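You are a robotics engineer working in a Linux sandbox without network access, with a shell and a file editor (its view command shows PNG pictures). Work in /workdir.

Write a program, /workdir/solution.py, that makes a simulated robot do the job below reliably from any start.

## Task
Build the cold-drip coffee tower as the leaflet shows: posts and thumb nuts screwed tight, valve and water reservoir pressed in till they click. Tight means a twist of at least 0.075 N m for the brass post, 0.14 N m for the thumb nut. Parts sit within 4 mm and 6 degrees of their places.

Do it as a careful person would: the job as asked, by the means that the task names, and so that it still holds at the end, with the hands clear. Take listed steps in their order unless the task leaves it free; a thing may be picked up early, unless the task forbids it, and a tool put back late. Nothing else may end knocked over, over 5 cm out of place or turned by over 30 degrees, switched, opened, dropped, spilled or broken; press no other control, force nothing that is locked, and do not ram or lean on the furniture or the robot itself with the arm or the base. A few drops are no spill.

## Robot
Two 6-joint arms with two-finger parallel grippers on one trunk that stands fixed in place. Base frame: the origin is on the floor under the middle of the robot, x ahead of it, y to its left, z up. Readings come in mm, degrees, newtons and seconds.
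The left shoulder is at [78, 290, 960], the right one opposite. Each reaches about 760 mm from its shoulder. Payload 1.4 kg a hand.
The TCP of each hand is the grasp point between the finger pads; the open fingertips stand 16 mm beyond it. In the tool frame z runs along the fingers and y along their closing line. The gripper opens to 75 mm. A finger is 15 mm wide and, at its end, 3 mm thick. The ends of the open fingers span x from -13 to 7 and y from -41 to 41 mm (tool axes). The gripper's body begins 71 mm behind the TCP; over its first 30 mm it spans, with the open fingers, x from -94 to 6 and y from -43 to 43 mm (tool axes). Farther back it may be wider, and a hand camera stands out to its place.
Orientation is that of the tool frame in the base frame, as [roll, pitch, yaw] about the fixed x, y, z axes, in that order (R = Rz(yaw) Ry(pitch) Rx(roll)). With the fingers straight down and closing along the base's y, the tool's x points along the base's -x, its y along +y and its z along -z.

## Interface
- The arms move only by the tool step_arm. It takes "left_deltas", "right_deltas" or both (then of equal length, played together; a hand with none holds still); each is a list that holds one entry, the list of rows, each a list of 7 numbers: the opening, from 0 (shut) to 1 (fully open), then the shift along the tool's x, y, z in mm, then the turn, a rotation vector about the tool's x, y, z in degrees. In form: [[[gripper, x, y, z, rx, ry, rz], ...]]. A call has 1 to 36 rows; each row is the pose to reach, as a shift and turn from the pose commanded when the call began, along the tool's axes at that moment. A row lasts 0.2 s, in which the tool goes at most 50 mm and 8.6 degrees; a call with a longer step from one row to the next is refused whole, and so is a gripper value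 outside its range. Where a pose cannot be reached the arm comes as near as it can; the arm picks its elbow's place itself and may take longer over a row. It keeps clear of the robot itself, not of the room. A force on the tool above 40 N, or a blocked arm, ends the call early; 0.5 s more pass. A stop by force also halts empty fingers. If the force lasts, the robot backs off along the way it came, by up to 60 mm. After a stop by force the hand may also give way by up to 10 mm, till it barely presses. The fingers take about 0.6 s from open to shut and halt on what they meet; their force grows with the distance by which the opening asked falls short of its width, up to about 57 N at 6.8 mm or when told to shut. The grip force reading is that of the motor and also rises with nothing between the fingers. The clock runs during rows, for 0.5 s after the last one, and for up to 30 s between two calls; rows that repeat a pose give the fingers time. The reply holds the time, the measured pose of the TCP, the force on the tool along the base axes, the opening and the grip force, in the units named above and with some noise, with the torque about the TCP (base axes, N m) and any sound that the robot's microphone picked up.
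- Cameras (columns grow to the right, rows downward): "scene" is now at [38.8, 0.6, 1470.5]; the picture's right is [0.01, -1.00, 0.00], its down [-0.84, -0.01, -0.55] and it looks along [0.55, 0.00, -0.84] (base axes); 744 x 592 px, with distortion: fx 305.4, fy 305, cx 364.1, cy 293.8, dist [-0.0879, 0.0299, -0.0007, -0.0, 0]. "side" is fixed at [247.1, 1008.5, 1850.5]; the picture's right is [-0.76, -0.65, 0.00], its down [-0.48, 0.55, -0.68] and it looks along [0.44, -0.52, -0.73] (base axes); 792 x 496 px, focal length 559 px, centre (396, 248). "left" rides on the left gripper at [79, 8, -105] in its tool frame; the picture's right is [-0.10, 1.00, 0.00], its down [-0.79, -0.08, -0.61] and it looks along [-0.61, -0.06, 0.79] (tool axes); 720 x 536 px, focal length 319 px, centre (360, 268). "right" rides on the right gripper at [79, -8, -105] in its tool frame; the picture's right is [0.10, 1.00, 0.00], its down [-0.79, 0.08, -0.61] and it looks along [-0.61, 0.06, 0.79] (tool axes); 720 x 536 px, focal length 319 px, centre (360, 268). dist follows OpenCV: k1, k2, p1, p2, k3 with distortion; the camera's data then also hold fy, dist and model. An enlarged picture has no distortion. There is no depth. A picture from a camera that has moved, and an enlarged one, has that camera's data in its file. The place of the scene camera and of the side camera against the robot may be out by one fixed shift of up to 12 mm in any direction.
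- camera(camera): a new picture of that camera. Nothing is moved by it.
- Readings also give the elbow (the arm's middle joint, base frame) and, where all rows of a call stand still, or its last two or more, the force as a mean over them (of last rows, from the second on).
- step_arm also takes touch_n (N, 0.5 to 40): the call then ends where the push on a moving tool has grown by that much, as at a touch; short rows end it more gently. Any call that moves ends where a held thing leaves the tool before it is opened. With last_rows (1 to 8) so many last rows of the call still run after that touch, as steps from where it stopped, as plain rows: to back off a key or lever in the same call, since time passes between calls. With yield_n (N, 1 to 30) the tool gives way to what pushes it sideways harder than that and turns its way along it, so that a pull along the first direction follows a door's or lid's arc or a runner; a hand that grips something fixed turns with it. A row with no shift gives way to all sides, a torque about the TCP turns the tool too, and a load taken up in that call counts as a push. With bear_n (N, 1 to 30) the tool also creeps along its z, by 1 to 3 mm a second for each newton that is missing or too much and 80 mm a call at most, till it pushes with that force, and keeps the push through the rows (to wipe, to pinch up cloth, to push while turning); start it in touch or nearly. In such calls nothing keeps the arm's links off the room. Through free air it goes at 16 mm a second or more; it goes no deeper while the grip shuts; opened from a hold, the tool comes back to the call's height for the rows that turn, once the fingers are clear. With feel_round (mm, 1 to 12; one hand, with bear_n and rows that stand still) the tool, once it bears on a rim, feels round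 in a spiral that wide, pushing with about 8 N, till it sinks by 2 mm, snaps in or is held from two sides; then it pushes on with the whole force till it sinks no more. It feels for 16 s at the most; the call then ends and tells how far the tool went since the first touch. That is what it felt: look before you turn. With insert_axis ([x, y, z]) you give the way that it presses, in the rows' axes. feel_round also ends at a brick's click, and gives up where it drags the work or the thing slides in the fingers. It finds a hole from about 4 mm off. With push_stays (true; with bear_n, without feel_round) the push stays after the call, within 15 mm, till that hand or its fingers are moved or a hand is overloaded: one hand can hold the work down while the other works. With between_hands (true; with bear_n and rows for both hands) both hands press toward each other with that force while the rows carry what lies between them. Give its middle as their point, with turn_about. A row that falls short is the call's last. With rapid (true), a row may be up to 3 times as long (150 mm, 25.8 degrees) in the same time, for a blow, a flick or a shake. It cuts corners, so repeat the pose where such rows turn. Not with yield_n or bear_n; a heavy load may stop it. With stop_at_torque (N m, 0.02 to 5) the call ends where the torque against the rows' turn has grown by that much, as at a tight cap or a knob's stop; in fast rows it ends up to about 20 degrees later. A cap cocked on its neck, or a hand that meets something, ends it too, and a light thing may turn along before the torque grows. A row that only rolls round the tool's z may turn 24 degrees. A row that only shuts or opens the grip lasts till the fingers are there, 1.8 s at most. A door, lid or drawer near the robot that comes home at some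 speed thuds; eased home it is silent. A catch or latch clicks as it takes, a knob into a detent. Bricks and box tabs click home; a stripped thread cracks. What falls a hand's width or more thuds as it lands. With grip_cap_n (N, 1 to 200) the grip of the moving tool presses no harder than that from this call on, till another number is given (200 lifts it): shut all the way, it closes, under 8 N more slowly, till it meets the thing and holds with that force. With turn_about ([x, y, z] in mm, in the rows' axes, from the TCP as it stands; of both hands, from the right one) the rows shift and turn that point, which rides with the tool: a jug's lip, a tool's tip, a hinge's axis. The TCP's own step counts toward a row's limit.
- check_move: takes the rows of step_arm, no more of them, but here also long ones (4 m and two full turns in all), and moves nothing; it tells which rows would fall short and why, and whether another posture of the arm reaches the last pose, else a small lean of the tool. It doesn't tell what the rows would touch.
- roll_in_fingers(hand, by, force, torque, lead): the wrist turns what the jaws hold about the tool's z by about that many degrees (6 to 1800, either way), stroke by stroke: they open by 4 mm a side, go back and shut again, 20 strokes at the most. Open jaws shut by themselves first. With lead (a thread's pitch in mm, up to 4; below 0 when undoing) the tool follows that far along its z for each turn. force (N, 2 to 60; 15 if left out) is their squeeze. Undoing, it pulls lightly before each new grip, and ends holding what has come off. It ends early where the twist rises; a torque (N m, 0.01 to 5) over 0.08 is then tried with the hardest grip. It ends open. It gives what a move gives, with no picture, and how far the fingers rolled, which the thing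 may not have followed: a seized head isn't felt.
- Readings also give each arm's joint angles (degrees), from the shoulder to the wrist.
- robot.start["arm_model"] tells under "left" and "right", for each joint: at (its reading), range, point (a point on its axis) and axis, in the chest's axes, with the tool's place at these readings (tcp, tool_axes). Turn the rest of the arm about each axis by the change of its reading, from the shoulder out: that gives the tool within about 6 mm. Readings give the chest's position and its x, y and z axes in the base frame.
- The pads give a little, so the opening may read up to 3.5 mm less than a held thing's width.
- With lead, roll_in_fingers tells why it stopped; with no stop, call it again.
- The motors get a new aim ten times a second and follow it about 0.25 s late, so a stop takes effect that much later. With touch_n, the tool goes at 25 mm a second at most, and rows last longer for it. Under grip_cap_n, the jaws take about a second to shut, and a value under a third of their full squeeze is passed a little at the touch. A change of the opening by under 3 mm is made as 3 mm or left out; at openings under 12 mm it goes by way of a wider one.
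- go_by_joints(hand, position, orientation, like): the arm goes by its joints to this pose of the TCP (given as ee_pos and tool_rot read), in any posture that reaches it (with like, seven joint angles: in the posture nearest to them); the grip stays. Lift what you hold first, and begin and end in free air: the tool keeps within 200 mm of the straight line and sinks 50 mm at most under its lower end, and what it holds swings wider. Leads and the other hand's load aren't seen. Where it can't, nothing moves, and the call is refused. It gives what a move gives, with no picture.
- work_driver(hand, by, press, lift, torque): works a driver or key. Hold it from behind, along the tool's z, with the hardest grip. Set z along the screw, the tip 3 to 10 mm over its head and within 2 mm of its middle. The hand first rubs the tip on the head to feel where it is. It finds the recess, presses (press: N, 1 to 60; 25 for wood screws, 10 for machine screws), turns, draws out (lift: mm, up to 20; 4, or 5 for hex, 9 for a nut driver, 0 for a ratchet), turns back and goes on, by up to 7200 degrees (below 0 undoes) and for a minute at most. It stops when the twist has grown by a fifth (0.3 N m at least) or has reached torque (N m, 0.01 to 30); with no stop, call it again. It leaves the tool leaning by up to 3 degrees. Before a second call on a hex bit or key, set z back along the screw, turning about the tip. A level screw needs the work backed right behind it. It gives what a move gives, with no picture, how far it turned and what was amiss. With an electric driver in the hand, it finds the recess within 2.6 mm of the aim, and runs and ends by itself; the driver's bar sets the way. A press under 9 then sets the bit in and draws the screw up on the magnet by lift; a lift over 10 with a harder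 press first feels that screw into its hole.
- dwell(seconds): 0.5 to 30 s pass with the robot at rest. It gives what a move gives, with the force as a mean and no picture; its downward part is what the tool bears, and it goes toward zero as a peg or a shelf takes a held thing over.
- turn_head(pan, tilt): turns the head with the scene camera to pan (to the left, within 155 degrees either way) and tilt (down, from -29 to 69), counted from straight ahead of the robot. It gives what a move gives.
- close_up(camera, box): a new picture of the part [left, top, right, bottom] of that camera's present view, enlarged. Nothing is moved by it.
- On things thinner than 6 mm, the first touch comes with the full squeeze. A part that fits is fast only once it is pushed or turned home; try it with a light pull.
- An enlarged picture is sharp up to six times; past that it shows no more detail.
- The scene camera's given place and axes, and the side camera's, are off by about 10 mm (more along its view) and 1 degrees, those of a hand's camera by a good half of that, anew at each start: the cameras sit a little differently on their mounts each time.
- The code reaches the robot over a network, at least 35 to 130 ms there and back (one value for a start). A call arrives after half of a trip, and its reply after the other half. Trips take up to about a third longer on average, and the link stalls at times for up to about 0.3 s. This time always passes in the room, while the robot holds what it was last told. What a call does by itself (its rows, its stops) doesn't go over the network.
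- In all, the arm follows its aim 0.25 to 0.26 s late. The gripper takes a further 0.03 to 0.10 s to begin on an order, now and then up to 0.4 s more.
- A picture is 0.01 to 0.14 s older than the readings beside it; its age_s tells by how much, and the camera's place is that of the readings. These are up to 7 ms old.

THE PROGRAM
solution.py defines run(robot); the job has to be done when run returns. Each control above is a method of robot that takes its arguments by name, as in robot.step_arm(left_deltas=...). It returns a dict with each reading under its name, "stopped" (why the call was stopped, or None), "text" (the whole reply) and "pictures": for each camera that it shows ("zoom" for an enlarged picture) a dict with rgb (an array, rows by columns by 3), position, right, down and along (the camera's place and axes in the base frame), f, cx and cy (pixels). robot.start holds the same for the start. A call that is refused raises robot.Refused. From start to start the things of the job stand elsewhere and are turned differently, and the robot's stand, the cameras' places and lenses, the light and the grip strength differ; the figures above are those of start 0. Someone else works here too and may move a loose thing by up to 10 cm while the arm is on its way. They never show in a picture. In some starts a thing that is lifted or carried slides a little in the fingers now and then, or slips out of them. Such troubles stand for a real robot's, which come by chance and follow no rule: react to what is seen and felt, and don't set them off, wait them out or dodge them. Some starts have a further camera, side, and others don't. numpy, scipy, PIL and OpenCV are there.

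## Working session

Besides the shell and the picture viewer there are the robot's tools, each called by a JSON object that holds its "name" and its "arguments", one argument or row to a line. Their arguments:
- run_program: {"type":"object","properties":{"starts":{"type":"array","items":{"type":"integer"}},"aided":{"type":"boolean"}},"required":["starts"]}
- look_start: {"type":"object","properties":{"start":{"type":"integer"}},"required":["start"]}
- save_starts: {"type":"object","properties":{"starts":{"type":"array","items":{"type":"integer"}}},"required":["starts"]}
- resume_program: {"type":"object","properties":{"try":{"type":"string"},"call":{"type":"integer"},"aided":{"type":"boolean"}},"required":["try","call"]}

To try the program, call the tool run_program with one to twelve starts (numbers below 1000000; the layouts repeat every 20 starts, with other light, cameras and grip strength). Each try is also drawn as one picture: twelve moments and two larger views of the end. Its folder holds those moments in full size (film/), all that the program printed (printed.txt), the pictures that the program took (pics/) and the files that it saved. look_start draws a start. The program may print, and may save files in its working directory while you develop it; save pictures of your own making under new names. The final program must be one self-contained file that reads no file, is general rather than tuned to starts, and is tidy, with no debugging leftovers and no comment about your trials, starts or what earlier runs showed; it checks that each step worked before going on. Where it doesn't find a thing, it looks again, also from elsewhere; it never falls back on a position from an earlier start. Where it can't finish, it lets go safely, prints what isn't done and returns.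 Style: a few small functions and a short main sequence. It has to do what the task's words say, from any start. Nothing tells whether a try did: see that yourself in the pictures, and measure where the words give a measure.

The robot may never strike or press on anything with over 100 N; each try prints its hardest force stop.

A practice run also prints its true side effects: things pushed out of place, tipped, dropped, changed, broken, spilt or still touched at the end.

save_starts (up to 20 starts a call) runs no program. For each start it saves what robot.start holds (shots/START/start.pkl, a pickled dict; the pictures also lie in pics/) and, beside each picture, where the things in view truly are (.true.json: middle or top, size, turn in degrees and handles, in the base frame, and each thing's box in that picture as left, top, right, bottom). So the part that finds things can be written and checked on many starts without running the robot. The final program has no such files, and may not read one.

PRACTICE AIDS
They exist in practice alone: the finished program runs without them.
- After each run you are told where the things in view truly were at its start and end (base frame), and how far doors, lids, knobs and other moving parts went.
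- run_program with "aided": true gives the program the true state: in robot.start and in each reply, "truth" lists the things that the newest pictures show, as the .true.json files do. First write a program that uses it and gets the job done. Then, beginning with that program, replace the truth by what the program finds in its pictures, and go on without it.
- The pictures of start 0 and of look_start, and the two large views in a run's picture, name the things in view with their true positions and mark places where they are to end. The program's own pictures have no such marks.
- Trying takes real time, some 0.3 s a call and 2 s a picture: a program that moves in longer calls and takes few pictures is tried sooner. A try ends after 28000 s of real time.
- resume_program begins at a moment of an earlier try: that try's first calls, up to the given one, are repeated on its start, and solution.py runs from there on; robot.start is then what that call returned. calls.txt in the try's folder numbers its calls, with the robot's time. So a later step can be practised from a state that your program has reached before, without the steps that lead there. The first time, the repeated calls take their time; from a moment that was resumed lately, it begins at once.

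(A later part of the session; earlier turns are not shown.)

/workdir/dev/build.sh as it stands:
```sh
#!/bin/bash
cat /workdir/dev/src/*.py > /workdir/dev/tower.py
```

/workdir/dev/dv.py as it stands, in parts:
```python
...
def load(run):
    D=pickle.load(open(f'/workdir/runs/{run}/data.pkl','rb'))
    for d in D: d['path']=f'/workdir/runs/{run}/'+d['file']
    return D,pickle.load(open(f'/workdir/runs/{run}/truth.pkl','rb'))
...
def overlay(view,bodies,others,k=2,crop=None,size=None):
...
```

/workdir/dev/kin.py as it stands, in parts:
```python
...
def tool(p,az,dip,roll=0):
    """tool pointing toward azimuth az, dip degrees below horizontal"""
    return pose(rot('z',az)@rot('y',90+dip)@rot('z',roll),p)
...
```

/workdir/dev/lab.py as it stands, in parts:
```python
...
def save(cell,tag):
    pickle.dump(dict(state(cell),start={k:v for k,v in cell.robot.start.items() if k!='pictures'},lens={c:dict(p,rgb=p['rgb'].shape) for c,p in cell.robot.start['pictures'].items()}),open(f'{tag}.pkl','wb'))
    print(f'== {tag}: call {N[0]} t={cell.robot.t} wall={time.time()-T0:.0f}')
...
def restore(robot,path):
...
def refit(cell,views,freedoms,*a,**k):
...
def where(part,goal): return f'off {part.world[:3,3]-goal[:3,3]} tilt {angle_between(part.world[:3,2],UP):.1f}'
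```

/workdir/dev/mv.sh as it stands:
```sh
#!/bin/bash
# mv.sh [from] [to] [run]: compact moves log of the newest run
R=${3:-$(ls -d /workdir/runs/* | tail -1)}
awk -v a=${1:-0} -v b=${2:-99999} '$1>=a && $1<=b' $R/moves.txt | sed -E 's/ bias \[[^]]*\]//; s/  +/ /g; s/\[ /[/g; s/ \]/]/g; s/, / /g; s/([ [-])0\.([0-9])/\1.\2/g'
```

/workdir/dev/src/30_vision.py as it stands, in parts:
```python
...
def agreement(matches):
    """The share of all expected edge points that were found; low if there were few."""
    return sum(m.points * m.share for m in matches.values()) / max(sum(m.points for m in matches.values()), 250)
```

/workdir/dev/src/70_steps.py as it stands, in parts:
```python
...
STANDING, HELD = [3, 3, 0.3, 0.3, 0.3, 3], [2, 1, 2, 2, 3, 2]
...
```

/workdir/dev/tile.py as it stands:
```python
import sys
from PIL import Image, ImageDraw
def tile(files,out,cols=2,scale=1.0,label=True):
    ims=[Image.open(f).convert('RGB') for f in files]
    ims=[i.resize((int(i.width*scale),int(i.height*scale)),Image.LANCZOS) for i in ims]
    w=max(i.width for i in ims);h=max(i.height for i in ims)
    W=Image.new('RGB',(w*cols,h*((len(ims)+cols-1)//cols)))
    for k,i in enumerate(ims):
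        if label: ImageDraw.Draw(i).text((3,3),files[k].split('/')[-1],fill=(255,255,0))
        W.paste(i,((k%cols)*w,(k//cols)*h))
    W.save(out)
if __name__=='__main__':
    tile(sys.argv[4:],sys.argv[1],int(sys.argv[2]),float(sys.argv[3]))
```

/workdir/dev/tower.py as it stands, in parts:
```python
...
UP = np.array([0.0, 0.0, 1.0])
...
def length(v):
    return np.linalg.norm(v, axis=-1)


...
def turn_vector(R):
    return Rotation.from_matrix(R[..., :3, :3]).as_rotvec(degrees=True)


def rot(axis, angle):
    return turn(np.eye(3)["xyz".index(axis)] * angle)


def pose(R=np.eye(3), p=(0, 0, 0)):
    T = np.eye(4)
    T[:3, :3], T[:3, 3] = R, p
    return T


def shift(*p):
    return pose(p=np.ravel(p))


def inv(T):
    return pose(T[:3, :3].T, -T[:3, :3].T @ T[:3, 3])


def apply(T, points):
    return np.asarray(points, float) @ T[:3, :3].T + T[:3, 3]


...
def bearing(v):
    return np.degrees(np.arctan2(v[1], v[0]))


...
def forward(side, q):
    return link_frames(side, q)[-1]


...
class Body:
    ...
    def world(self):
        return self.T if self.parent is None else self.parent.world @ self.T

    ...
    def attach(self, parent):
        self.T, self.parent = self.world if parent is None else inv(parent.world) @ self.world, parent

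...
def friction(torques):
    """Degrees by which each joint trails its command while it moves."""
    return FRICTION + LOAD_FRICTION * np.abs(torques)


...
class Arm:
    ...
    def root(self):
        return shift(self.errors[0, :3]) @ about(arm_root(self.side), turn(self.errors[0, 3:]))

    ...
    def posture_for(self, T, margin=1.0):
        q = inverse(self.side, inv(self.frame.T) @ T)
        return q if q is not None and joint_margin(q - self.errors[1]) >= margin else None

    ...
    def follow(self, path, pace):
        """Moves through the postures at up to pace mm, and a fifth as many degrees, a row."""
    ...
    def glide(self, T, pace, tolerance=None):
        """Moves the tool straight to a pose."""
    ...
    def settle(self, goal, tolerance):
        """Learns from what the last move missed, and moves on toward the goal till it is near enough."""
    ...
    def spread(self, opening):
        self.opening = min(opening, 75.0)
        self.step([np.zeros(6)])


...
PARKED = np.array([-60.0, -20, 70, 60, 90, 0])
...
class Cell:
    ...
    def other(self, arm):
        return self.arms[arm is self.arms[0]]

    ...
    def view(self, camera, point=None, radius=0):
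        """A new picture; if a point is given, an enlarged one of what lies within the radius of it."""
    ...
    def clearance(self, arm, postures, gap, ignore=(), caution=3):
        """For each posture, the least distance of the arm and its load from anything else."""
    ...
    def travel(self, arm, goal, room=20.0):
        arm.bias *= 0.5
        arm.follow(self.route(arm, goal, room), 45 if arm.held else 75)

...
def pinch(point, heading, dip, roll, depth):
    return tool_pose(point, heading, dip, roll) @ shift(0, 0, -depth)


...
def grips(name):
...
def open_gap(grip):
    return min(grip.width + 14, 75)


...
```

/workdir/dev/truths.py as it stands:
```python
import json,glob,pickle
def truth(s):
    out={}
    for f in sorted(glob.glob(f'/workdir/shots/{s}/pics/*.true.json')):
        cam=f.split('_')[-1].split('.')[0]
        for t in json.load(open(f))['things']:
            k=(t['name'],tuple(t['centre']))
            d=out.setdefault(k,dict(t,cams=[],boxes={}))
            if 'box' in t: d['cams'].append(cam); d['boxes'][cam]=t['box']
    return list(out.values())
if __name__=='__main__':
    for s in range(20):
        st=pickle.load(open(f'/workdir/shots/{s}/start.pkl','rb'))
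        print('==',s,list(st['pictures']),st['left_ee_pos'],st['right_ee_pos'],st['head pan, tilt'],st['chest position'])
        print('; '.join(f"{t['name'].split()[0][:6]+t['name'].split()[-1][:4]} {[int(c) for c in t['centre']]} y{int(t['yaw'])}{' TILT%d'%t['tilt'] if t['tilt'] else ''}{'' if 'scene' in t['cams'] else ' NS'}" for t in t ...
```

{"name": "resume_program", "arguments": {
  "try": "011_start13",
  "call": 45,
  "aided": true
}}

```text
start 13: the program ran to its end; ended at 86 s after 14 calls; force stops 0; side effects: dt post0 is still touched; picture: runs/012_start13/film.png
truly, at the start (base frame, mm): drip tower base middle [662.0, -70.0, 755.0], turned -94.0 degrees; wide-holed shelf middle [549.0, -66.0, 746.0], turned -94.0 degrees; narrow-holed shelf middle [436.0, -28.0, 746.0], turned 83.0 degrees; coffee flask middle [494.0, 214.0, 777.0], turned 16.0 degrees; amber brewing chamber middle [542.0, 93.0, 773.0], turned -98.0 degrees; steel filter middle [441.0, -201.0, 759.0], turned 112.0 degrees; drip spreader middle [450.0, 109.0, 749.0], turned 80.0 degrees; reservoir cover middle [589.0, 177.0, 754.0], turned -71.0 degrees; brass post middle [604.0, -310.0, 876.0], turned -89.0 degrees; thumb nut middle [529.0, -301.0, 776.0], turned -89.0 degrees; brass post middle [605.0, -375.0, 876.0], turned -89.0 degrees; thumb nut middle [530.0, -366.0, 776.0], turned -89.0 degrees; drip valve middle [366.0, -211.0, 756.0], turned -77.0 degrees; water reservoir middle [593.0, -220.0, 792.0], turned -89.0 degrees; menu stand middle [468.0, 520.0, 1006.0], turned -102.0 degrees; parts block middle [569.0, -290.0, 757.0], turned -89.0 degrees
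truly, at the end (base frame, mm): drip tower base middle [661.0, -70.0, 755.0], turned -93.0 degrees; wide-holed shelf middle [549.0, -66.0, 746.0], turned -94.0 degrees; narrow-holed shelf middle [436.0, -28.0, 746.0], turned 83.0 degrees; coffee flask middle [494.0, 214.0, 777.0], turned 16.0 degrees; amber brewing chamber middle [542.0, 93.0, 773.0], turned -98.0 degrees; steel filter middle [441.0, -201.0, 759.0], turned 112.0 degrees; drip spreader middle [450.0, 109.0, 749.0], turned 80.0 degrees; reservoir cover middle [589.0, 177.0, 754.0], turned -71.0 degrees; brass post middle [666.0, 5.0, 876.0], turned -36.0 degrees; thumb nut middle [529.0, -301.0, 776.0], turned -89.0 degrees; brass post middle [605.0, -375.0, 876.0], turned -89.0 degrees; thumb nut middle [530.0, -366.0, 776.0], turned -89.0 degrees; drip valve middle [366.0, -211.0, 756.0], turned -77.0 degrees; water reservoir middle [593.0, -220.0, 792.0], turned -89.0 degrees; leaflet middle [838.0, 59.0, 873.0], turned -92.0 degrees; parts block middle [569.0, -290.0, 757.0], turned -89.0 degrees
[(-60, None), (-45, None), (-30, None), (-15, None), (0, -14), (15, 6), (30, 18), (45, 34), (60, 29), (75, None), (90, None)]
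off [ 0.79  0.08 17.83] tilt 0.1
off [ 0.45  0.08 17.39] tilt 0.1
== hover: call 52 t=78.0 wall=58
13 off [-0.56 -0.92 13.52] tilt 0.2
9 off [ 0.37 -0.22 11.71] tilt 0.5
4 off [-0.59  0.66  4.03] tilt 0.6
0 off [-0.71  0.55  4.02] tilt 0.4
off [0.21 0.23 4.16] tilt 0.1
   truth [('base', [661.0, -70.0, 755.0], -93.0, 0), ('post', [666.0, 5.0, 876.0], -36.0, 0), ('post', [605.0, -375.0, 876.0], -89.0, 0)]
== down: call 59 t=86.0 wall=68
```

```bash
cd /workdir/dev && export OMP_NUM_THREADS=1 OPENBLAS_NUM_THREADS=1 && cat >> src/70_steps.py <<'EOF'
def find_sweep(cell, part):
    """The arm and grip with which a standing part can be turned farthest in one stroke, and the headings it passes."""
    best, headings = (0, None, None, None), np.arange(150, -151, -6)
    for arm, grip in itertools.product(cell.arms, grips(part.name)):
        postures = [arm.posture_for(pose(rot("z", h), part.world[:3, 3]) @ grip.tool, 4) for h in headings]
        free = np.array([q is not None for q in postures])
        if 6 * free.sum() - grip.cost > max(best[0], 30):
            ignore = [part] + cell.other(arm).bodies
            free[free] = cell.clearance(arm, [q for q in postures if q is not None], open_gap(grip), ignore, 9) > 2.5
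            run = max((list(run) for ok, run in itertools.groupby(range(len(free)), free.__getitem__) if ok), key=len, default=[])
            score = 6 * min(len(run), 26) - grip.cost
            if score > best[0] and cell.clearance(arm, [postures[run[0]], postures[run[len(run) // 2]]], open_gap(grip), ignore[1:]).min() > 2.5:
                best = score, arm, grip, headings[run[max(len(run) - 26, 0) // 2:][:26]]
    return best[1:]


EOF
./build.sh; python - <<'EOF'
from lab import *
cell=restore(None,'/workdir/runs/012_start13/down.pkl')
a=cell.arms[1];post=a.held;post.attach(None);a.held=None
t=time.time();a,g,h=find_sweep(cell,post);print(a.name,g,h,time.time()-t)
EOF
cat > exp1.py <<'EOF'
from lab import *
@guarded
def run(robot):
    cell=restore(robot,'/workdir/runs/012_start13/down.pkl')
    a=cell.arms[1];post=a.held;base=cell.parts[0]
    a.load=0*UP;a.glide(a.hand.world,3);a.spread(32);post.attach(base);a.held=None
    a.glide(a.hand.world@shift(0,0,-50),20)
    cell.travel(cell.arms[0],PARKED)
    def check():
        cell.refit([cell.view(cell.head,base.middle+60*UP,110)],{base:STANDING,post:[.2,.2,1,3,3,.1]})
        print(base.world[:2,3],round(bearing(base.world[:3,0]),1),where(post,base.world@shift(-75,0,20)),[(t['centre'][2],t['yaw'],t['tilt']) for t in robot.truth if t['name']=='brass post'][:1])
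    check()
    w,g,H=find_sweep(cell,post);print(w.name,g.tool[:3,2:].T.ravel(),H[[0,-1]])
    if w is not a: cell.travel(a,PARKED)
    a=w;tool=lambda h,z=0:pose(rot('z',h),post.world[:3,3]+z*UP)@g.tool
    a.opening=28;mid=len(H)//2
    cell.travel(a,a.posture_for(tool(H[mid])@shift(0,0,-50)))
    cell.refit([cell.view(a.camera)],{post:[.1,.1,.1,.3,.3,.1]})
    a.glide(tool(H[mid]),15,1.5)
    a.follow([a.posture_for(tool(h)) for h in H[mid::-1]],50)
    save(cell,'ready')
    for k in range(6):
        a.settle(a.posture_for(tool(H[0])),1.5);a.grip(20)
        a.follow([a.posture_for(tool(h,-2)) for h in H],30 if k<3 else 60);print('  end',a.hand.world[:3,3]-tool(H[-1])[:3,3],end=' ')
        a.spread(28);check()
        a.follow([a.posture_for(tool(h)) for h in H[::-1]],50)
    save(cell,'six')
EOF
```

```text
left Grip(tool=array([[  0.,   0.,   1.,  -2.],
       [  0.,   1.,   0.,   0.],
       [ -1.,   0.,   0., 170.],
       [  0.,   0.,   0.,   1.]]), width=11, cost=23.625) [ 36  30  24  18  12   6   0  -6 -12 -18 -24 -30 -36 -42 -48 -54 -60 -66 -72 -78 -84 -90] 0.8480479717254639
```

{"name": "resume_program", "arguments": {
  "try": "012_start13",
  "call": 59,
  "aided": true
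}}

```text
start 13: the program ran to its end; ended at 141 s after 21 calls; force stops 0; side effects: dt post0 is still touched; picture: runs/013_start13/film.png
truly, at the start (base frame, mm): drip tower base middle [662.0, -70.0, 755.0], turned -94.0 degrees; wide-holed shelf middle [549.0, -66.0, 746.0], turned -94.0 degrees; narrow-holed shelf middle [436.0, -28.0, 746.0], turned 83.0 degrees; coffee flask middle [494.0, 214.0, 777.0], turned 16.0 degrees; amber brewing chamber middle [542.0, 93.0, 773.0], turned -98.0 degrees; steel filter middle [441.0, -201.0, 759.0], turned 112.0 degrees; drip spreader middle [450.0, 109.0, 749.0], turned 80.0 degrees; reservoir cover middle [589.0, 177.0, 754.0], turned -71.0 degrees; brass post middle [604.0, -310.0, 876.0], turned -89.0 degrees; thumb nut middle [529.0, -301.0, 776.0], turned -89.0 degrees; brass post middle [605.0, -375.0, 876.0], turned -89.0 degrees; thumb nut middle [530.0, -366.0, 776.0], turned -89.0 degrees; drip valve middle [366.0, -211.0, 756.0], turned -77.0 degrees; water reservoir middle [593.0, -220.0, 792.0], turned -89.0 degrees; menu stand middle [468.0, 520.0, 1006.0], turned -102.0 degrees; parts block middle [569.0, -290.0, 757.0], turned -89.0 degrees
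truly, at the end (base frame, mm): drip tower base middle [670.0, -66.0, 755.0], turned -97.0 degrees; wide-holed shelf middle [549.0, -66.0, 746.0], turned -94.0 degrees; narrow-holed shelf middle [436.0, -28.0, 746.0], turned 83.0 degrees; coffee flask middle [494.0, 214.0, 777.0], turned 16.0 degrees; amber brewing chamber middle [542.0, 93.0, 773.0], turned -98.0 degrees; steel filter middle [441.0, -201.0, 759.0], turned 112.0 degrees; drip spreader middle [450.0, 109.0, 749.0], turned 80.0 degrees; reservoir cover middle [589.0, 177.0, 754.0], turned -71.0 degrees; brass post middle [679.0, 8.0, 875.0], turned 84.0 degrees; thumb nut middle [529.0, -301.0, 776.0], turned -89.0 degrees; brass post middle [605.0, -375.0, 876.0], turned -89.0 degrees; thumb nut middle [530.0, -366.0, 776.0], turned -89.0 degrees; drip valve middle [366.0, -211.0, 756.0], turned -77.0 degrees; water reservoir middle [593.0, -220.0, 792.0], turned -89.0 degrees; leaflet middle [838.0, 59.0, 873.0], turned -92.0 degrees; small rose wine bottle middle [999.0, 94.0, 835.0], turned 86.0 degrees
[661.56 -69.64] -93.3 off [-0.25  0.07  4.29] tilt 0.2 [(876.0, -36.0, 0)]
left [  1.   0.   0.  -2.   0. 170.] [ 36 -90]
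== ready: call 70 t=113.7 wall=38
  end [12.27  4.48 -0.6 ] [664.09 -68.44] -94.4 off [0.41 0.3  3.83] tilt 0.2 [(876.0, -157.0, 0)]
  end [15.24  5.92  0.4 ] [669.69 -66.08] -96.9 off [0.84 0.25 3.19] tilt 0.0 [(875.0, 84.0, 0)]
Traceback (most recent call last):
  File "/workdir/dev/lab.py", line 70, in run
    try: f(Spy(robot))
         ~^^^^^^^^^^^^
  File "/workdir/dev/exp1.py", line 26, in run
    a.follow([a.posture_for(tool(h)) for h in H[::-1]],50)
    ~~~~~~~~^^^^^^^^^^^^^^^^^^^^^^^^^^^^^^^^^^^^^^^^^^^^^^
  File "/workdir/dev/tower.py", line 770, in follow
    path = np.array([self.posture, *path])
ValueError: setting an array element with a sequence. The requested array has an inhomogeneous shape after 1 dimensions. The detected shape was (23,) + inhomogeneous part.
```

```bash
cd /workdir && dev/mv.sh 67; cd dev; python - <<'EOF'
from dv import *
L=pickle.load(open('../runs/013_start13/log.pkl','rb'))
for l in L[-9:]: print(l['n'],l['j'],l['cmd'])
EOF
```

```text
67 LOOK .79 ['left'] left [.59 -.78 -1.44] .21 | post 165,0.92 [-.26 .13 -0.] [.06 .13 -0.]
68 109.2 l 9 p [663.1 5.8 931.2] lag [.23 .74 -.51 .33 -.06 .14] ++-+-+ gap 28.1 .0 F [-.9 1.1 -.6] [-.03 -.07 .01]
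69 110.5 l 3 p [663.5 5.5 933.2] lag [.15 .65 -.51 -.55 -.18 .08] ++---+ gap 28.1 .0 F [-.6 .0 1.6] [.02 .05 -.02]
70 113.7 l 13 p [662.9 4.7 932.6] lag [.16 1.4 -1.58 .33 .52 -.13] ++-+++ gap 28.5 .1 F [-3.4 2.6 .2] [.01 -.03 -.01]
71 115.1 l 3 p [664.4 3.9 933.1] lag [.17 .78 -.55 .33 .44 -.08] ++-+++ gap 28.1 .1 F [-3.9 3.1 .9] [-.03 .02 -.01]
72 116.9 l 1 p [666.8 -1.7 932.3] lag [.05 .56 -.2 .05 1.95 -.58] ++-+++ gap 10.4 22.2 F [-.48 .68 .29] [-.04 -.02 -.01]
73 124.1 l 33 p [678. 12. 933.3] lag [.1 1.01 -1. 1.35 -3.25 .46] -+-+-+ gap 10.4 21.9 F [-2.3 .6 .5] [-.02 -.01 .09]
74 125.1 l 1 p [672.6 11.4 932.] lag [.08 .44 -.13 1.14 -1.38 -.24] -+-+-+ gap 28.1 .7 F [-2.15 .64 .56] [-.02 -.02 .03]
75 LOOK .76 ['scene'] | base 544,0.72 [2.53 1.19 .11] [-.06 .28 -1.09] | post 210,0.81 [-.01 .5 -.46] [.26 -.01 -0.]
76 130.5 l 22 p [668.6 5.5 932.1] lag [.22 1.42 -1.53 -.4 .77 -.8] ++-+++ gap 28.1 .4 F [-3.0 3.4 1.1] [.02 .01 .0]
77 132.3 l 1 p [671.4 -1.1 931.5] lag [.01 .34 -.21 1.11 2.09 .19] ++-+++ gap 10.4 24.6 F [.06 .55 .23] [.0 .01 -.09]
78 139.8 l 34 p [685.6 14.6 933.9] lag [.26 .53 .09 .71 -3.22 .68] -+-+-+ gap 10.4 24.6 F [-1.4 .6 -.1] [.03 -.07 .07]
79 140.8 l 1 p [682.7 14.3 933.9] lag [.24 .6 -.03 .81 -2.42 .28] -+-+-+ gap 28.5 1.2 F [1.55 .24 .2] [.0 -.02 .02]
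80 LOOK .77 ['scene'] | base 545,0.73 [5.6 2.36 .13] [.01 .08 -2.51] | post 203,0.79 [-.02 .42 -.64] [.23 -0. -0.]
70 [ 42.4  74.2  39.9 -27.3 169.9   5.1] [ 42.53  75.59  38.32 -26.98 170.42   4.96]
71 [ 42.3  75.   38.4 -27.4 170.    4.9] [ 42.51  75.81  37.87 -27.06 170.46   4.82]
72 [ 42.5  75.3  38.1 -27.1 168.5   5.4] [ 42.51  75.81  37.87 -27.06 170.46   4.82]
73 [ 12.6  75.9  38.2 -31.4  17.9   3.2] [ 12.65  76.9   37.2  -30.05  14.63   3.66]
74 [ 12.6  76.4  37.3 -31.2  16.    3.9] [ 12.65  76.9   37.2  -30.05  14.63   3.66]
76 [ 41.9  75.7  36.7 -25.4 169.3   5.5] [ 42.14  77.16  35.2  -25.79 170.08   4.7 ]
77 [ 42.1  76.8  35.4 -26.9 168.    4.5] [ 42.14  77.16  35.2  -25.79 170.08   4.7 ]
78 [ 12.2  79.   32.  -28.7  17.8   2.6] [ 12.47  79.51  32.08 -27.99  14.58   3.28]
79 [ 12.2  78.9  32.1 -28.8  17.    3. ] [ 12.47  79.51  32.08 -27.99  14.58   3.28]
```

View /workdir/runs/013_start13/film.png

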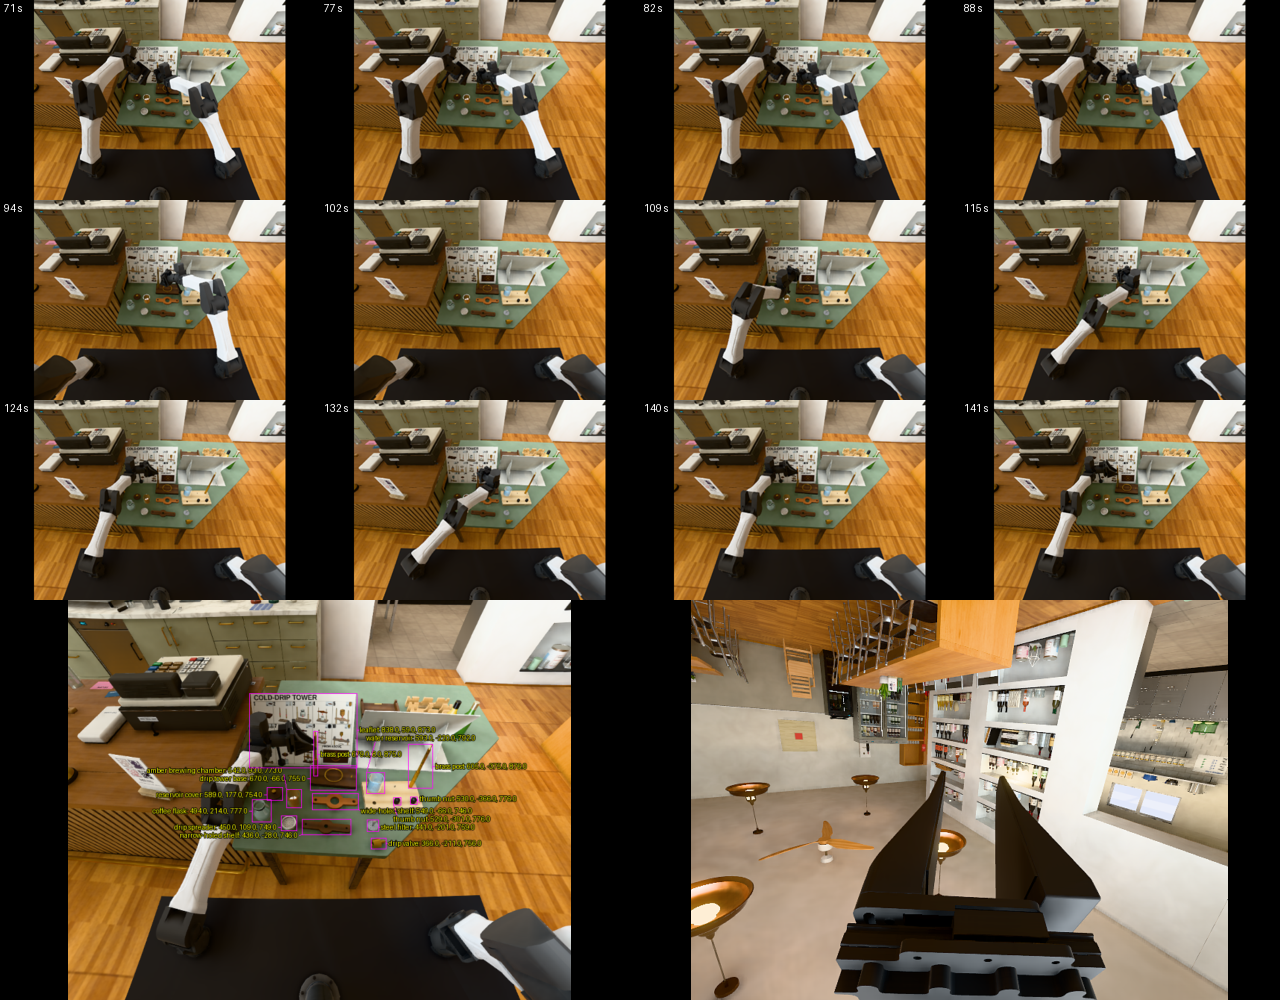

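```bash
cd /workdir/dev && cat > exp1.py <<'EOF'
from lab import *
@guarded
def run(robot):
    cell=restore(robot,'/workdir/runs/013_start13/ready.pkl')
    a=cell.arms[0];base=cell.parts[0];post=[p for p in cell.parts if p.parent is base][0]
    g=pinch((0,0,170),0,0,0,2);H=np.arange(36,-91,-6);p0=post.world[:3,3]
    tool=lambda h,z=0:pose(rot('z',h),p0+z*UP)@g
    def check(tag):
        v=cell.view(a.camera);cv2.imwrite(f'h{N[0]}.jpg',overlay(v,cell.parts,[],1))
        v=cell.view(cell.head,post.middle,160);cv2.imwrite(f's{N[0]}.jpg',overlay(v,cell.parts,[],1))
        print(tag,a.hand.world[:3,3],a.command-a.reading,[(t['centre'],t['yaw'],t['tilt']) for t in robot.truth if t['name']=='brass post'][:1])
    check('start')
    r=a.follow([a.posture_for(tool(h)) for h in H],30);check('free end');open('t.txt','w').write(r['text'])
    a.spread(28);check('wait')
    a.follow([a.posture_for(tool(h)) for h in H[::-1]],30);check('back')
    a.grip(20);check('grip')
    for part in (H[:8],H[7:15],H[14:]):
        a.follow([a.posture_for(tool(h)) for h in part],30);check('turn')
EOF
```

```text
(no output)
```

{"name": "resume_program", "arguments": {
  "try": "013_start13",
  "call": 70,
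  "aided": true
}}

```text
start 13: the program ran to its end; ended at 144 s after 23 calls; force stops 0; side effects: dt post0 is still touched; picture: runs/014_start13/film.png
truly, at the start (base frame, mm): drip tower base middle [662.0, -70.0, 755.0], turned -94.0 degrees; wide-holed shelf middle [549.0, -66.0, 746.0], turned -94.0 degrees; narrow-holed shelf middle [436.0, -28.0, 746.0], turned 83.0 degrees; coffee flask middle [494.0, 214.0, 777.0], turned 16.0 degrees; amber brewing chamber middle [542.0, 93.0, 773.0], turned -98.0 degrees; steel filter middle [441.0, -201.0, 759.0], turned 112.0 degrees; drip spreader middle [450.0, 109.0, 749.0], turned 80.0 degrees; reservoir cover middle [589.0, 177.0, 754.0], turned -71.0 degrees; brass post middle [604.0, -310.0, 876.0], turned -89.0 degrees; thumb nut middle [529.0, -301.0, 776.0], turned -89.0 degrees; brass post middle [605.0, -375.0, 876.0], turned -89.0 degrees; thumb nut middle [530.0, -366.0, 776.0], turned -89.0 degrees; drip valve middle [366.0, -211.0, 756.0], turned -77.0 degrees; water reservoir middle [593.0, -220.0, 792.0], turned -89.0 degrees; menu stand middle [468.0, 520.0, 1006.0], turned -102.0 degrees; parts block middle [569.0, -290.0, 757.0], turned -89.0 degrees
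truly, at the end (base frame, mm): drip tower base middle [663.0, -69.0, 756.0], turned -94.0 degrees; wide-holed shelf middle [549.0, -66.0, 746.0], turned -94.0 degrees; narrow-holed shelf middle [436.0, -28.0, 746.0], turned 83.0 degrees; coffee flask middle [494.0, 214.0, 777.0], turned 16.0 degrees; amber brewing chamber middle [542.0, 93.0, 773.0], turned -98.0 degrees; steel filter middle [441.0, -201.0, 759.0], turned 112.0 degrees; drip spreader middle [450.0, 109.0, 749.0], turned 80.0 degrees; reservoir cover middle [589.0, 177.0, 754.0], turned -71.0 degrees; brass post middle [667.0, 6.0, 876.0], turned -156.0 degrees; thumb nut middle [529.0, -301.0, 776.0], turned -89.0 degrees; brass post middle [605.0, -375.0, 876.0], turned -89.0 degrees; thumb nut middle [530.0, -366.0, 776.0], turned -89.0 degrees; drip valve middle [366.0, -211.0, 756.0], turned -77.0 degrees; water reservoir middle [593.0, -220.0, 792.0], turned -89.0 degrees; leaflet middle [838.0, 59.0, 873.0], turned -92.0 degrees; small rose wine bottle middle [999.0, 94.0, 835.0], turned 86.0 degrees
start [662.88   4.65 932.62] [ 0.16  1.4  -1.58  0.33  0.52 -0.13] [([666.0, 5.0, 876.0], -36.0, 0)]
free end [668.74   8.79 933.09] [-0.23  1.81 -2.39  0.95 -1.6   0.87] [([665.0, 5.0, 876.0], -36.0, 0)]
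wait [668.74   8.79 933.09] [-0.23  1.81 -2.39  0.95 -1.6   0.87] [([665.0, 5.0, 876.0], -36.0, 0)]
back [664.1   4.7 932. ] [ 0.25  1.06 -0.9  -0.38  0.62 -0.54] [([666.0, 5.0, 876.0], -36.0, 0)]
grip [666.22  -2.36 931.18] [-0.03  0.22  0.03  0.93  1.82 -0.13] [([665.0, 5.0, 876.0], -35.0, 0)]
turn [662.68   6.5  931.44] [-0.55 -1.15  0.48 -0.77 -1.19 -0.37] [([670.0, 5.0, 877.0], -74.0, 2)]
turn [663.66  10.82 929.01] [-0.03  0.9  -1.12  0.15 -0.33 -0.5 ] [([670.0, 5.0, 877.0], -117.0, 1)]
turn [677.95  11.72 933.61] [ 0.08  0.82 -0.59  0.65 -3.3   1.16] [([667.0, 6.0, 876.0], -156.0, 1)]
```

```bash
cd /workdir; grep -v -i "truth\|centre" runs/014_start13/t.txt | grep -v "^right\|^left_\|^chest" | cut -c1-300; python dev/tile.py pics/a.png 4 0.55 runs/014_start13/h*.jpg
```

```text
time_s: 121.5
left joints allow a turn about the tool's z of: [120.0, -10.0]
head pan, tilt: [-0.2, 54.9]
```

View /workdir/pics/a.png

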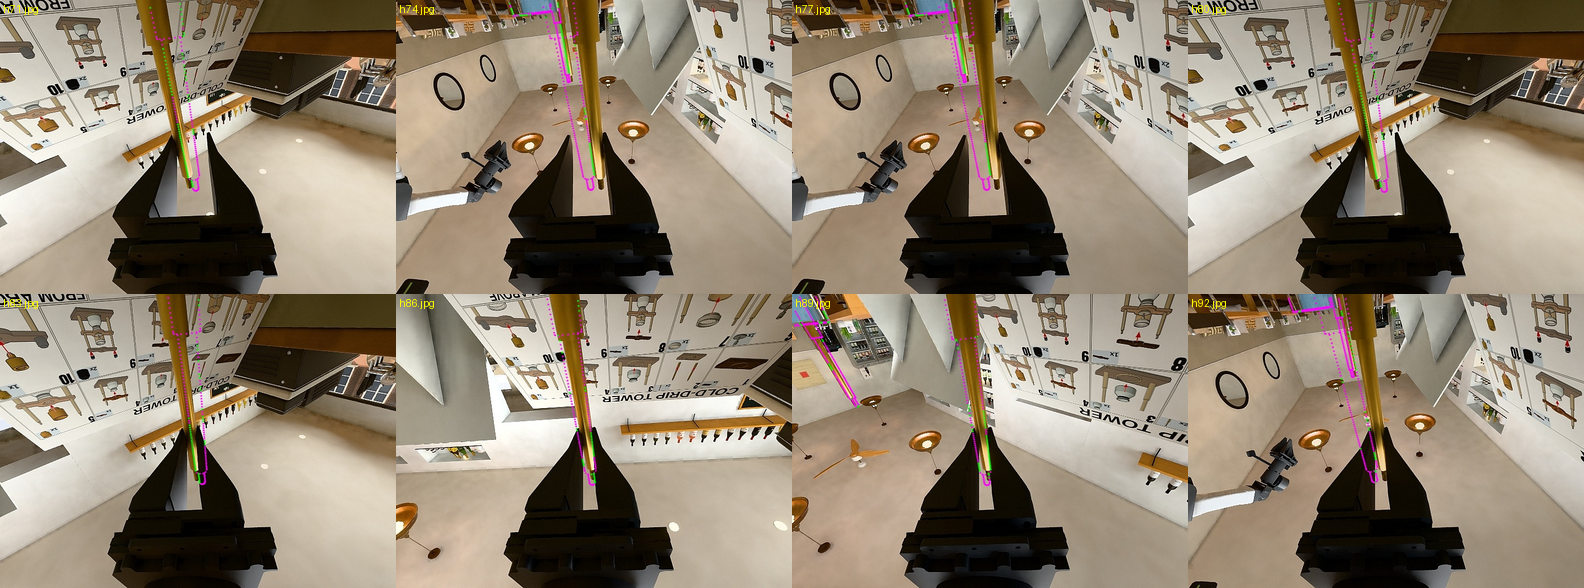

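```bash
cd /workdir/dev
cat > exp1.py <<'EOF'
from lab import *
@guarded
def run(robot):
    cell=restore(robot,'/workdir/runs/011_start13/cal.pkl');rng=np.random.default_rng(1)
    cell.travel(cell.arms[1],PARKED);a=cell.arms[0];S=[];Q=[]
    M=np.array([p.middle for p in cell.parts]);W=np.array([3 if p.name in('base','block','wide shelf','narrow shelf') else 1 for p in cell.parts])
    for q3 in list(np.linspace(32,125,30)):
        while 1:
            q=np.array([rng.uniform(5,70),rng.uniform(-10,100),q3,rng.uniform(-70,80),rng.uniform(10,170),rng.uniform(-110,110)])
            T=a.root@forward(1,q);C=apply(inv(T@a.camera.T),M);v=(C[:,2]>50)&(abs(C[:,0])<C[:,2])&(C[:,1]<-.1*C[:,2])&(C[:,1]>-.75*C[:,2])&(length(C)<450)
            if W[v].sum()>=13 and cell.clearance(a,[q],75)[0]>35: break
        cell.travel(a,q,30);T=a.hand.world
        m=agreement(cell.refit([cell.view(a.camera)],{},15,20))
        S.append(dict(q=a.reading,cmd=a.command,tq=a.torques,way=a.way.copy(),T=a.hand.world,m=m,model=T));a.frame.T=a.root
    pickle.dump(S,open('S.pkl','wb'))
EOF
```

```text
(no output)
```

{"name": "resume_program", "arguments": {
  "try": "011_start13",
  "call": 35
}}

```text
start 13: the program ran to its end; ended at 159 s after 66 calls; force stops 0; side effects: none; picture: runs/015_start13/film.png
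truly, at the start (base frame, mm): drip tower base middle [662.0, -70.0, 755.0], turned -94.0 degrees; wide-holed shelf middle [549.0, -66.0, 746.0], turned -94.0 degrees; narrow-holed shelf middle [436.0, -28.0, 746.0], turned 83.0 degrees; coffee flask middle [494.0, 214.0, 777.0], turned 16.0 degrees; amber brewing chamber middle [542.0, 93.0, 773.0], turned -98.0 degrees; steel filter middle [441.0, -201.0, 759.0], turned 112.0 degrees; drip spreader middle [450.0, 109.0, 749.0], turned 80.0 degrees; reservoir cover middle [589.0, 177.0, 754.0], turned -71.0 degrees; brass post middle [604.0, -310.0, 876.0], turned -89.0 degrees; thumb nut middle [529.0, -301.0, 776.0], turned -89.0 degrees; brass post middle [605.0, -375.0, 876.0], turned -89.0 degrees; thumb nut middle [530.0, -366.0, 776.0], turned -89.0 degrees; drip valve middle [366.0, -211.0, 756.0], turned -77.0 degrees; water reservoir middle [593.0, -220.0, 792.0], turned -89.0 degrees; menu stand middle [468.0, 520.0, 1006.0], turned -102.0 degrees; parts block middle [569.0, -290.0, 757.0], turned -89.0 degrees
truly, at the end (base frame, mm): drip tower base middle [662.0, -70.0, 755.0], turned -94.0 degrees; wide-holed shelf middle [549.0, -66.0, 746.0], turned -94.0 degrees; narrow-holed shelf middle [436.0, -28.0, 746.0], turned 83.0 degrees; coffee flask middle [494.0, 214.0, 777.0], turned 16.0 degrees; amber brewing chamber middle [542.0, 93.0, 773.0], turned -98.0 degrees; steel filter middle [441.0, -201.0, 759.0], turned 112.0 degrees; drip spreader middle [450.0, 109.0, 749.0], turned 80.0 degrees; reservoir cover middle [589.0, 177.0, 754.0], turned -71.0 degrees; brass post middle [604.0, -310.0, 876.0], turned -89.0 degrees; thumb nut middle [529.0, -301.0, 776.0], turned -89.0 degrees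; brass post middle [605.0, -375.0, 876.0], turned -89.0 degrees; thumb nut middle [530.0, -366.0, 776.0], turned -89.0 degrees; drip valve middle [366.0, -211.0, 756.0], turned -77.0 degrees; water reservoir middle [593.0, -220.0, 792.0], turned -89.0 degrees; parts block middle [569.0, -290.0, 757.0], turned -89.0 degrees; leaflet middle [838.0, 59.0, 873.0], turned -92.0 degrees
```

```bash
cd /workdir/dev; python - <<'EOF'
from dv import *
S=pickle.load(open('../runs/015_start13/S.pkl','rb'))
f=lambda v,n=1:' '.join(f'{x:.{n}f}' for x in v)
for s in S: print(f(s['q'],0),'|%.2f|'%s['m'],f(s['T'][:3,3]-s['model'][:3,3]),'|',f(turn_vector(s['T']@inv(s['model']))),'| lag',f(s['cmd']-s['q']-s['way']*friction(s['tq'])))
EOF
```

```text
42 55 32 65 84 -101 |0.70| -10.3 1.5 -3.9 | 0.2 0.6 0.2 | lag -0.3 0.3 -0.3 -0.1 -0.0 -0.2
41 53 35 51 75 -95 |0.73| -8.1 1.6 -4.3 | 0.2 0.5 0.3 | lag 0.2 -0.3 -0.0 -0.2 -0.1 0.3
59 57 38 72 121 96 |0.71| -0.1 2.2 -1.5 | 0.1 -0.0 -0.1 | lag -0.1 -0.5 -0.5 -0.4 0.1 0.3
56 49 42 50 101 -83 |0.75| -0.8 -0.3 -1.8 | 0.1 -0.0 0.0 | lag 0.1 -0.1 -0.5 0.1 0.0 0.0
49 51 44 64 117 55 |0.75| -0.0 1.4 -0.9 | 0.1 -0.0 -0.0 | lag -0.0 -0.1 -0.1 0.1 0.0 0.1
64 54 47 67 134 73 |0.73| 0.1 0.1 -0.9 | -0.0 -0.1 -0.2 | lag -0.2 -0.3 0.5 -1.1 0.2 0.2
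67 49 51 56 136 98 |0.72| 0.4 0.6 -2.0 | 0.2 -0.1 -0.2 | lag -0.1 -0.4 0.1 -0.2 -0.0 0.0
65 45 54 48 122 -85 |0.76| -0.3 -0.9 -2.1 | 0.3 -0.0 -0.0 | lag 0.1 -0.2 -0.4 0.1 0.2 -0.1
28 52 57 46 68 64 |0.76| -3.5 1.8 -2.0 | 0.1 0.3 0.2 | lag 0.1 -0.2 0.1 0.2 -0.1 0.4
25 50 60 37 54 59 |0.75| -3.0 0.8 -2.3 | 0.1 0.4 0.1 | lag 0.1 -0.3 -0.1 -0.6 -0.1 0.3
70 52 63 36 145 40 |0.75| 0.3 0.6 -2.5 | 0.4 0.0 -0.3 | lag -0.2 -1.7 0.1 -0.1 0.1 -0.1
67 53 67 42 154 91 |0.72| 1.0 0.4 -0.5 | 0.2 -0.1 -0.4 | lag 0.0 -0.4 -0.1 -0.4 0.2 -0.2
58 39 71 39 117 73 |0.74| 0.2 0.4 -1.6 | 0.2 -0.0 -0.1 | lag 0.1 -0.2 -0.8 1.2 -0.1 -0.2
66 46 74 55 150 82 |0.71| 1.0 1.6 -0.6 | 0.3 -0.0 -0.2 | lag -0.1 0.1 -0.6 -0.1 0.3 -0.1
65 43 76 28 128 34 |0.75| 0.8 0.3 -1.3 | 0.3 0.1 -0.1 | lag -0.0 -0.3 -0.1 -0.1 -0.3 0.0
67 42 81 27 152 101 |0.69| 0.6 0.3 -0.8 | 0.2 -0.1 -0.3 | lag -0.0 0.2 -1.1 0.9 0.3 0.2
49 34 84 48 129 75 |0.73| 0.7 1.5 -1.0 | -0.0 0.1 -0.0 | lag 0.2 0.0 -1.2 0.7 -0.1 0.1
47 30 86 14 101 65 |0.76| 0.8 0.3 -1.1 | 0.1 -0.0 0.1 | lag 0.1 -0.0 -0.3 0.1 0.0 0.1
58 33 89 11 132 50 |0.72| 1.2 0.6 -0.4 | 0.1 -0.1 -0.1 | lag 0.0 0.1 -0.3 -0.0 0.3 -0.0
46 37 93 12 109 39 |0.76| 1.3 1.0 -0.7 | 0.2 -0.0 0.0 | lag 0.2 0.1 -0.4 0.2 0.1 0.0
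54 31 96 21 119 72 |0.73| 0.7 1.1 -1.5 | 0.0 0.0 -0.1 | lag -0.1 0.0 -0.2 -0.1 -0.1 0.3
52 26 99 9 125 46 |0.74| 0.7 0.3 -0.9 | 0.1 0.0 -0.1 | lag 0.0 -0.0 -0.3 0.2 0.2 -0.1
63 35 102 24 155 48 |0.73| 1.6 0.6 0.1 | 0.2 -0.1 -0.3 | lag -0.0 0.1 -0.5 -1.2 0.2 -0.5
57 28 106 -18 105 46 |0.75| 0.8 -0.4 -0.2 | 0.1 0.1 0.1 | lag -0.0 0.1 -0.7 0.2 -0.3 0.8
60 47 109 -47 108 30 |0.67| 1.5 0.0 -0.8 | 0.1 -0.1 0.1 | lag 0.0 0.0 -0.3 0.4 0.2 -0.2
53 24 112 -6 123 38 |0.73| 1.0 -0.0 -0.7 | 0.0 0.0 -0.1 | lag 0.0 -0.1 -0.7 0.6 0.2 0.0
28 33 116 -35 76 32 |0.74| 1.3 0.7 0.2 | 0.0 0.1 0.2 | lag 0.1 0.0 -0.8 0.2 -0.3 -0.1
46 33 118 -28 117 44 |0.79| 0.8 0.9 -1.1 | 0.1 0.1 -0.0 | lag -0.1 -0.1 -0.5 -0.2 0.2 0.2
42 21 121 -22 92 64 |0.76| 1.1 0.4 -0.9 | -0.0 0.1 0.1 | lag -0.0 -0.1 -0.1 -0.3 -0.3 0.0
30 32 125 -42 63 -2 |0.73| 0.8 -0.7 0.3 | 0.0 0.1 0.1 | lag 0.0 0.0 -0.1 -0.2 -0.2 -0.0
```

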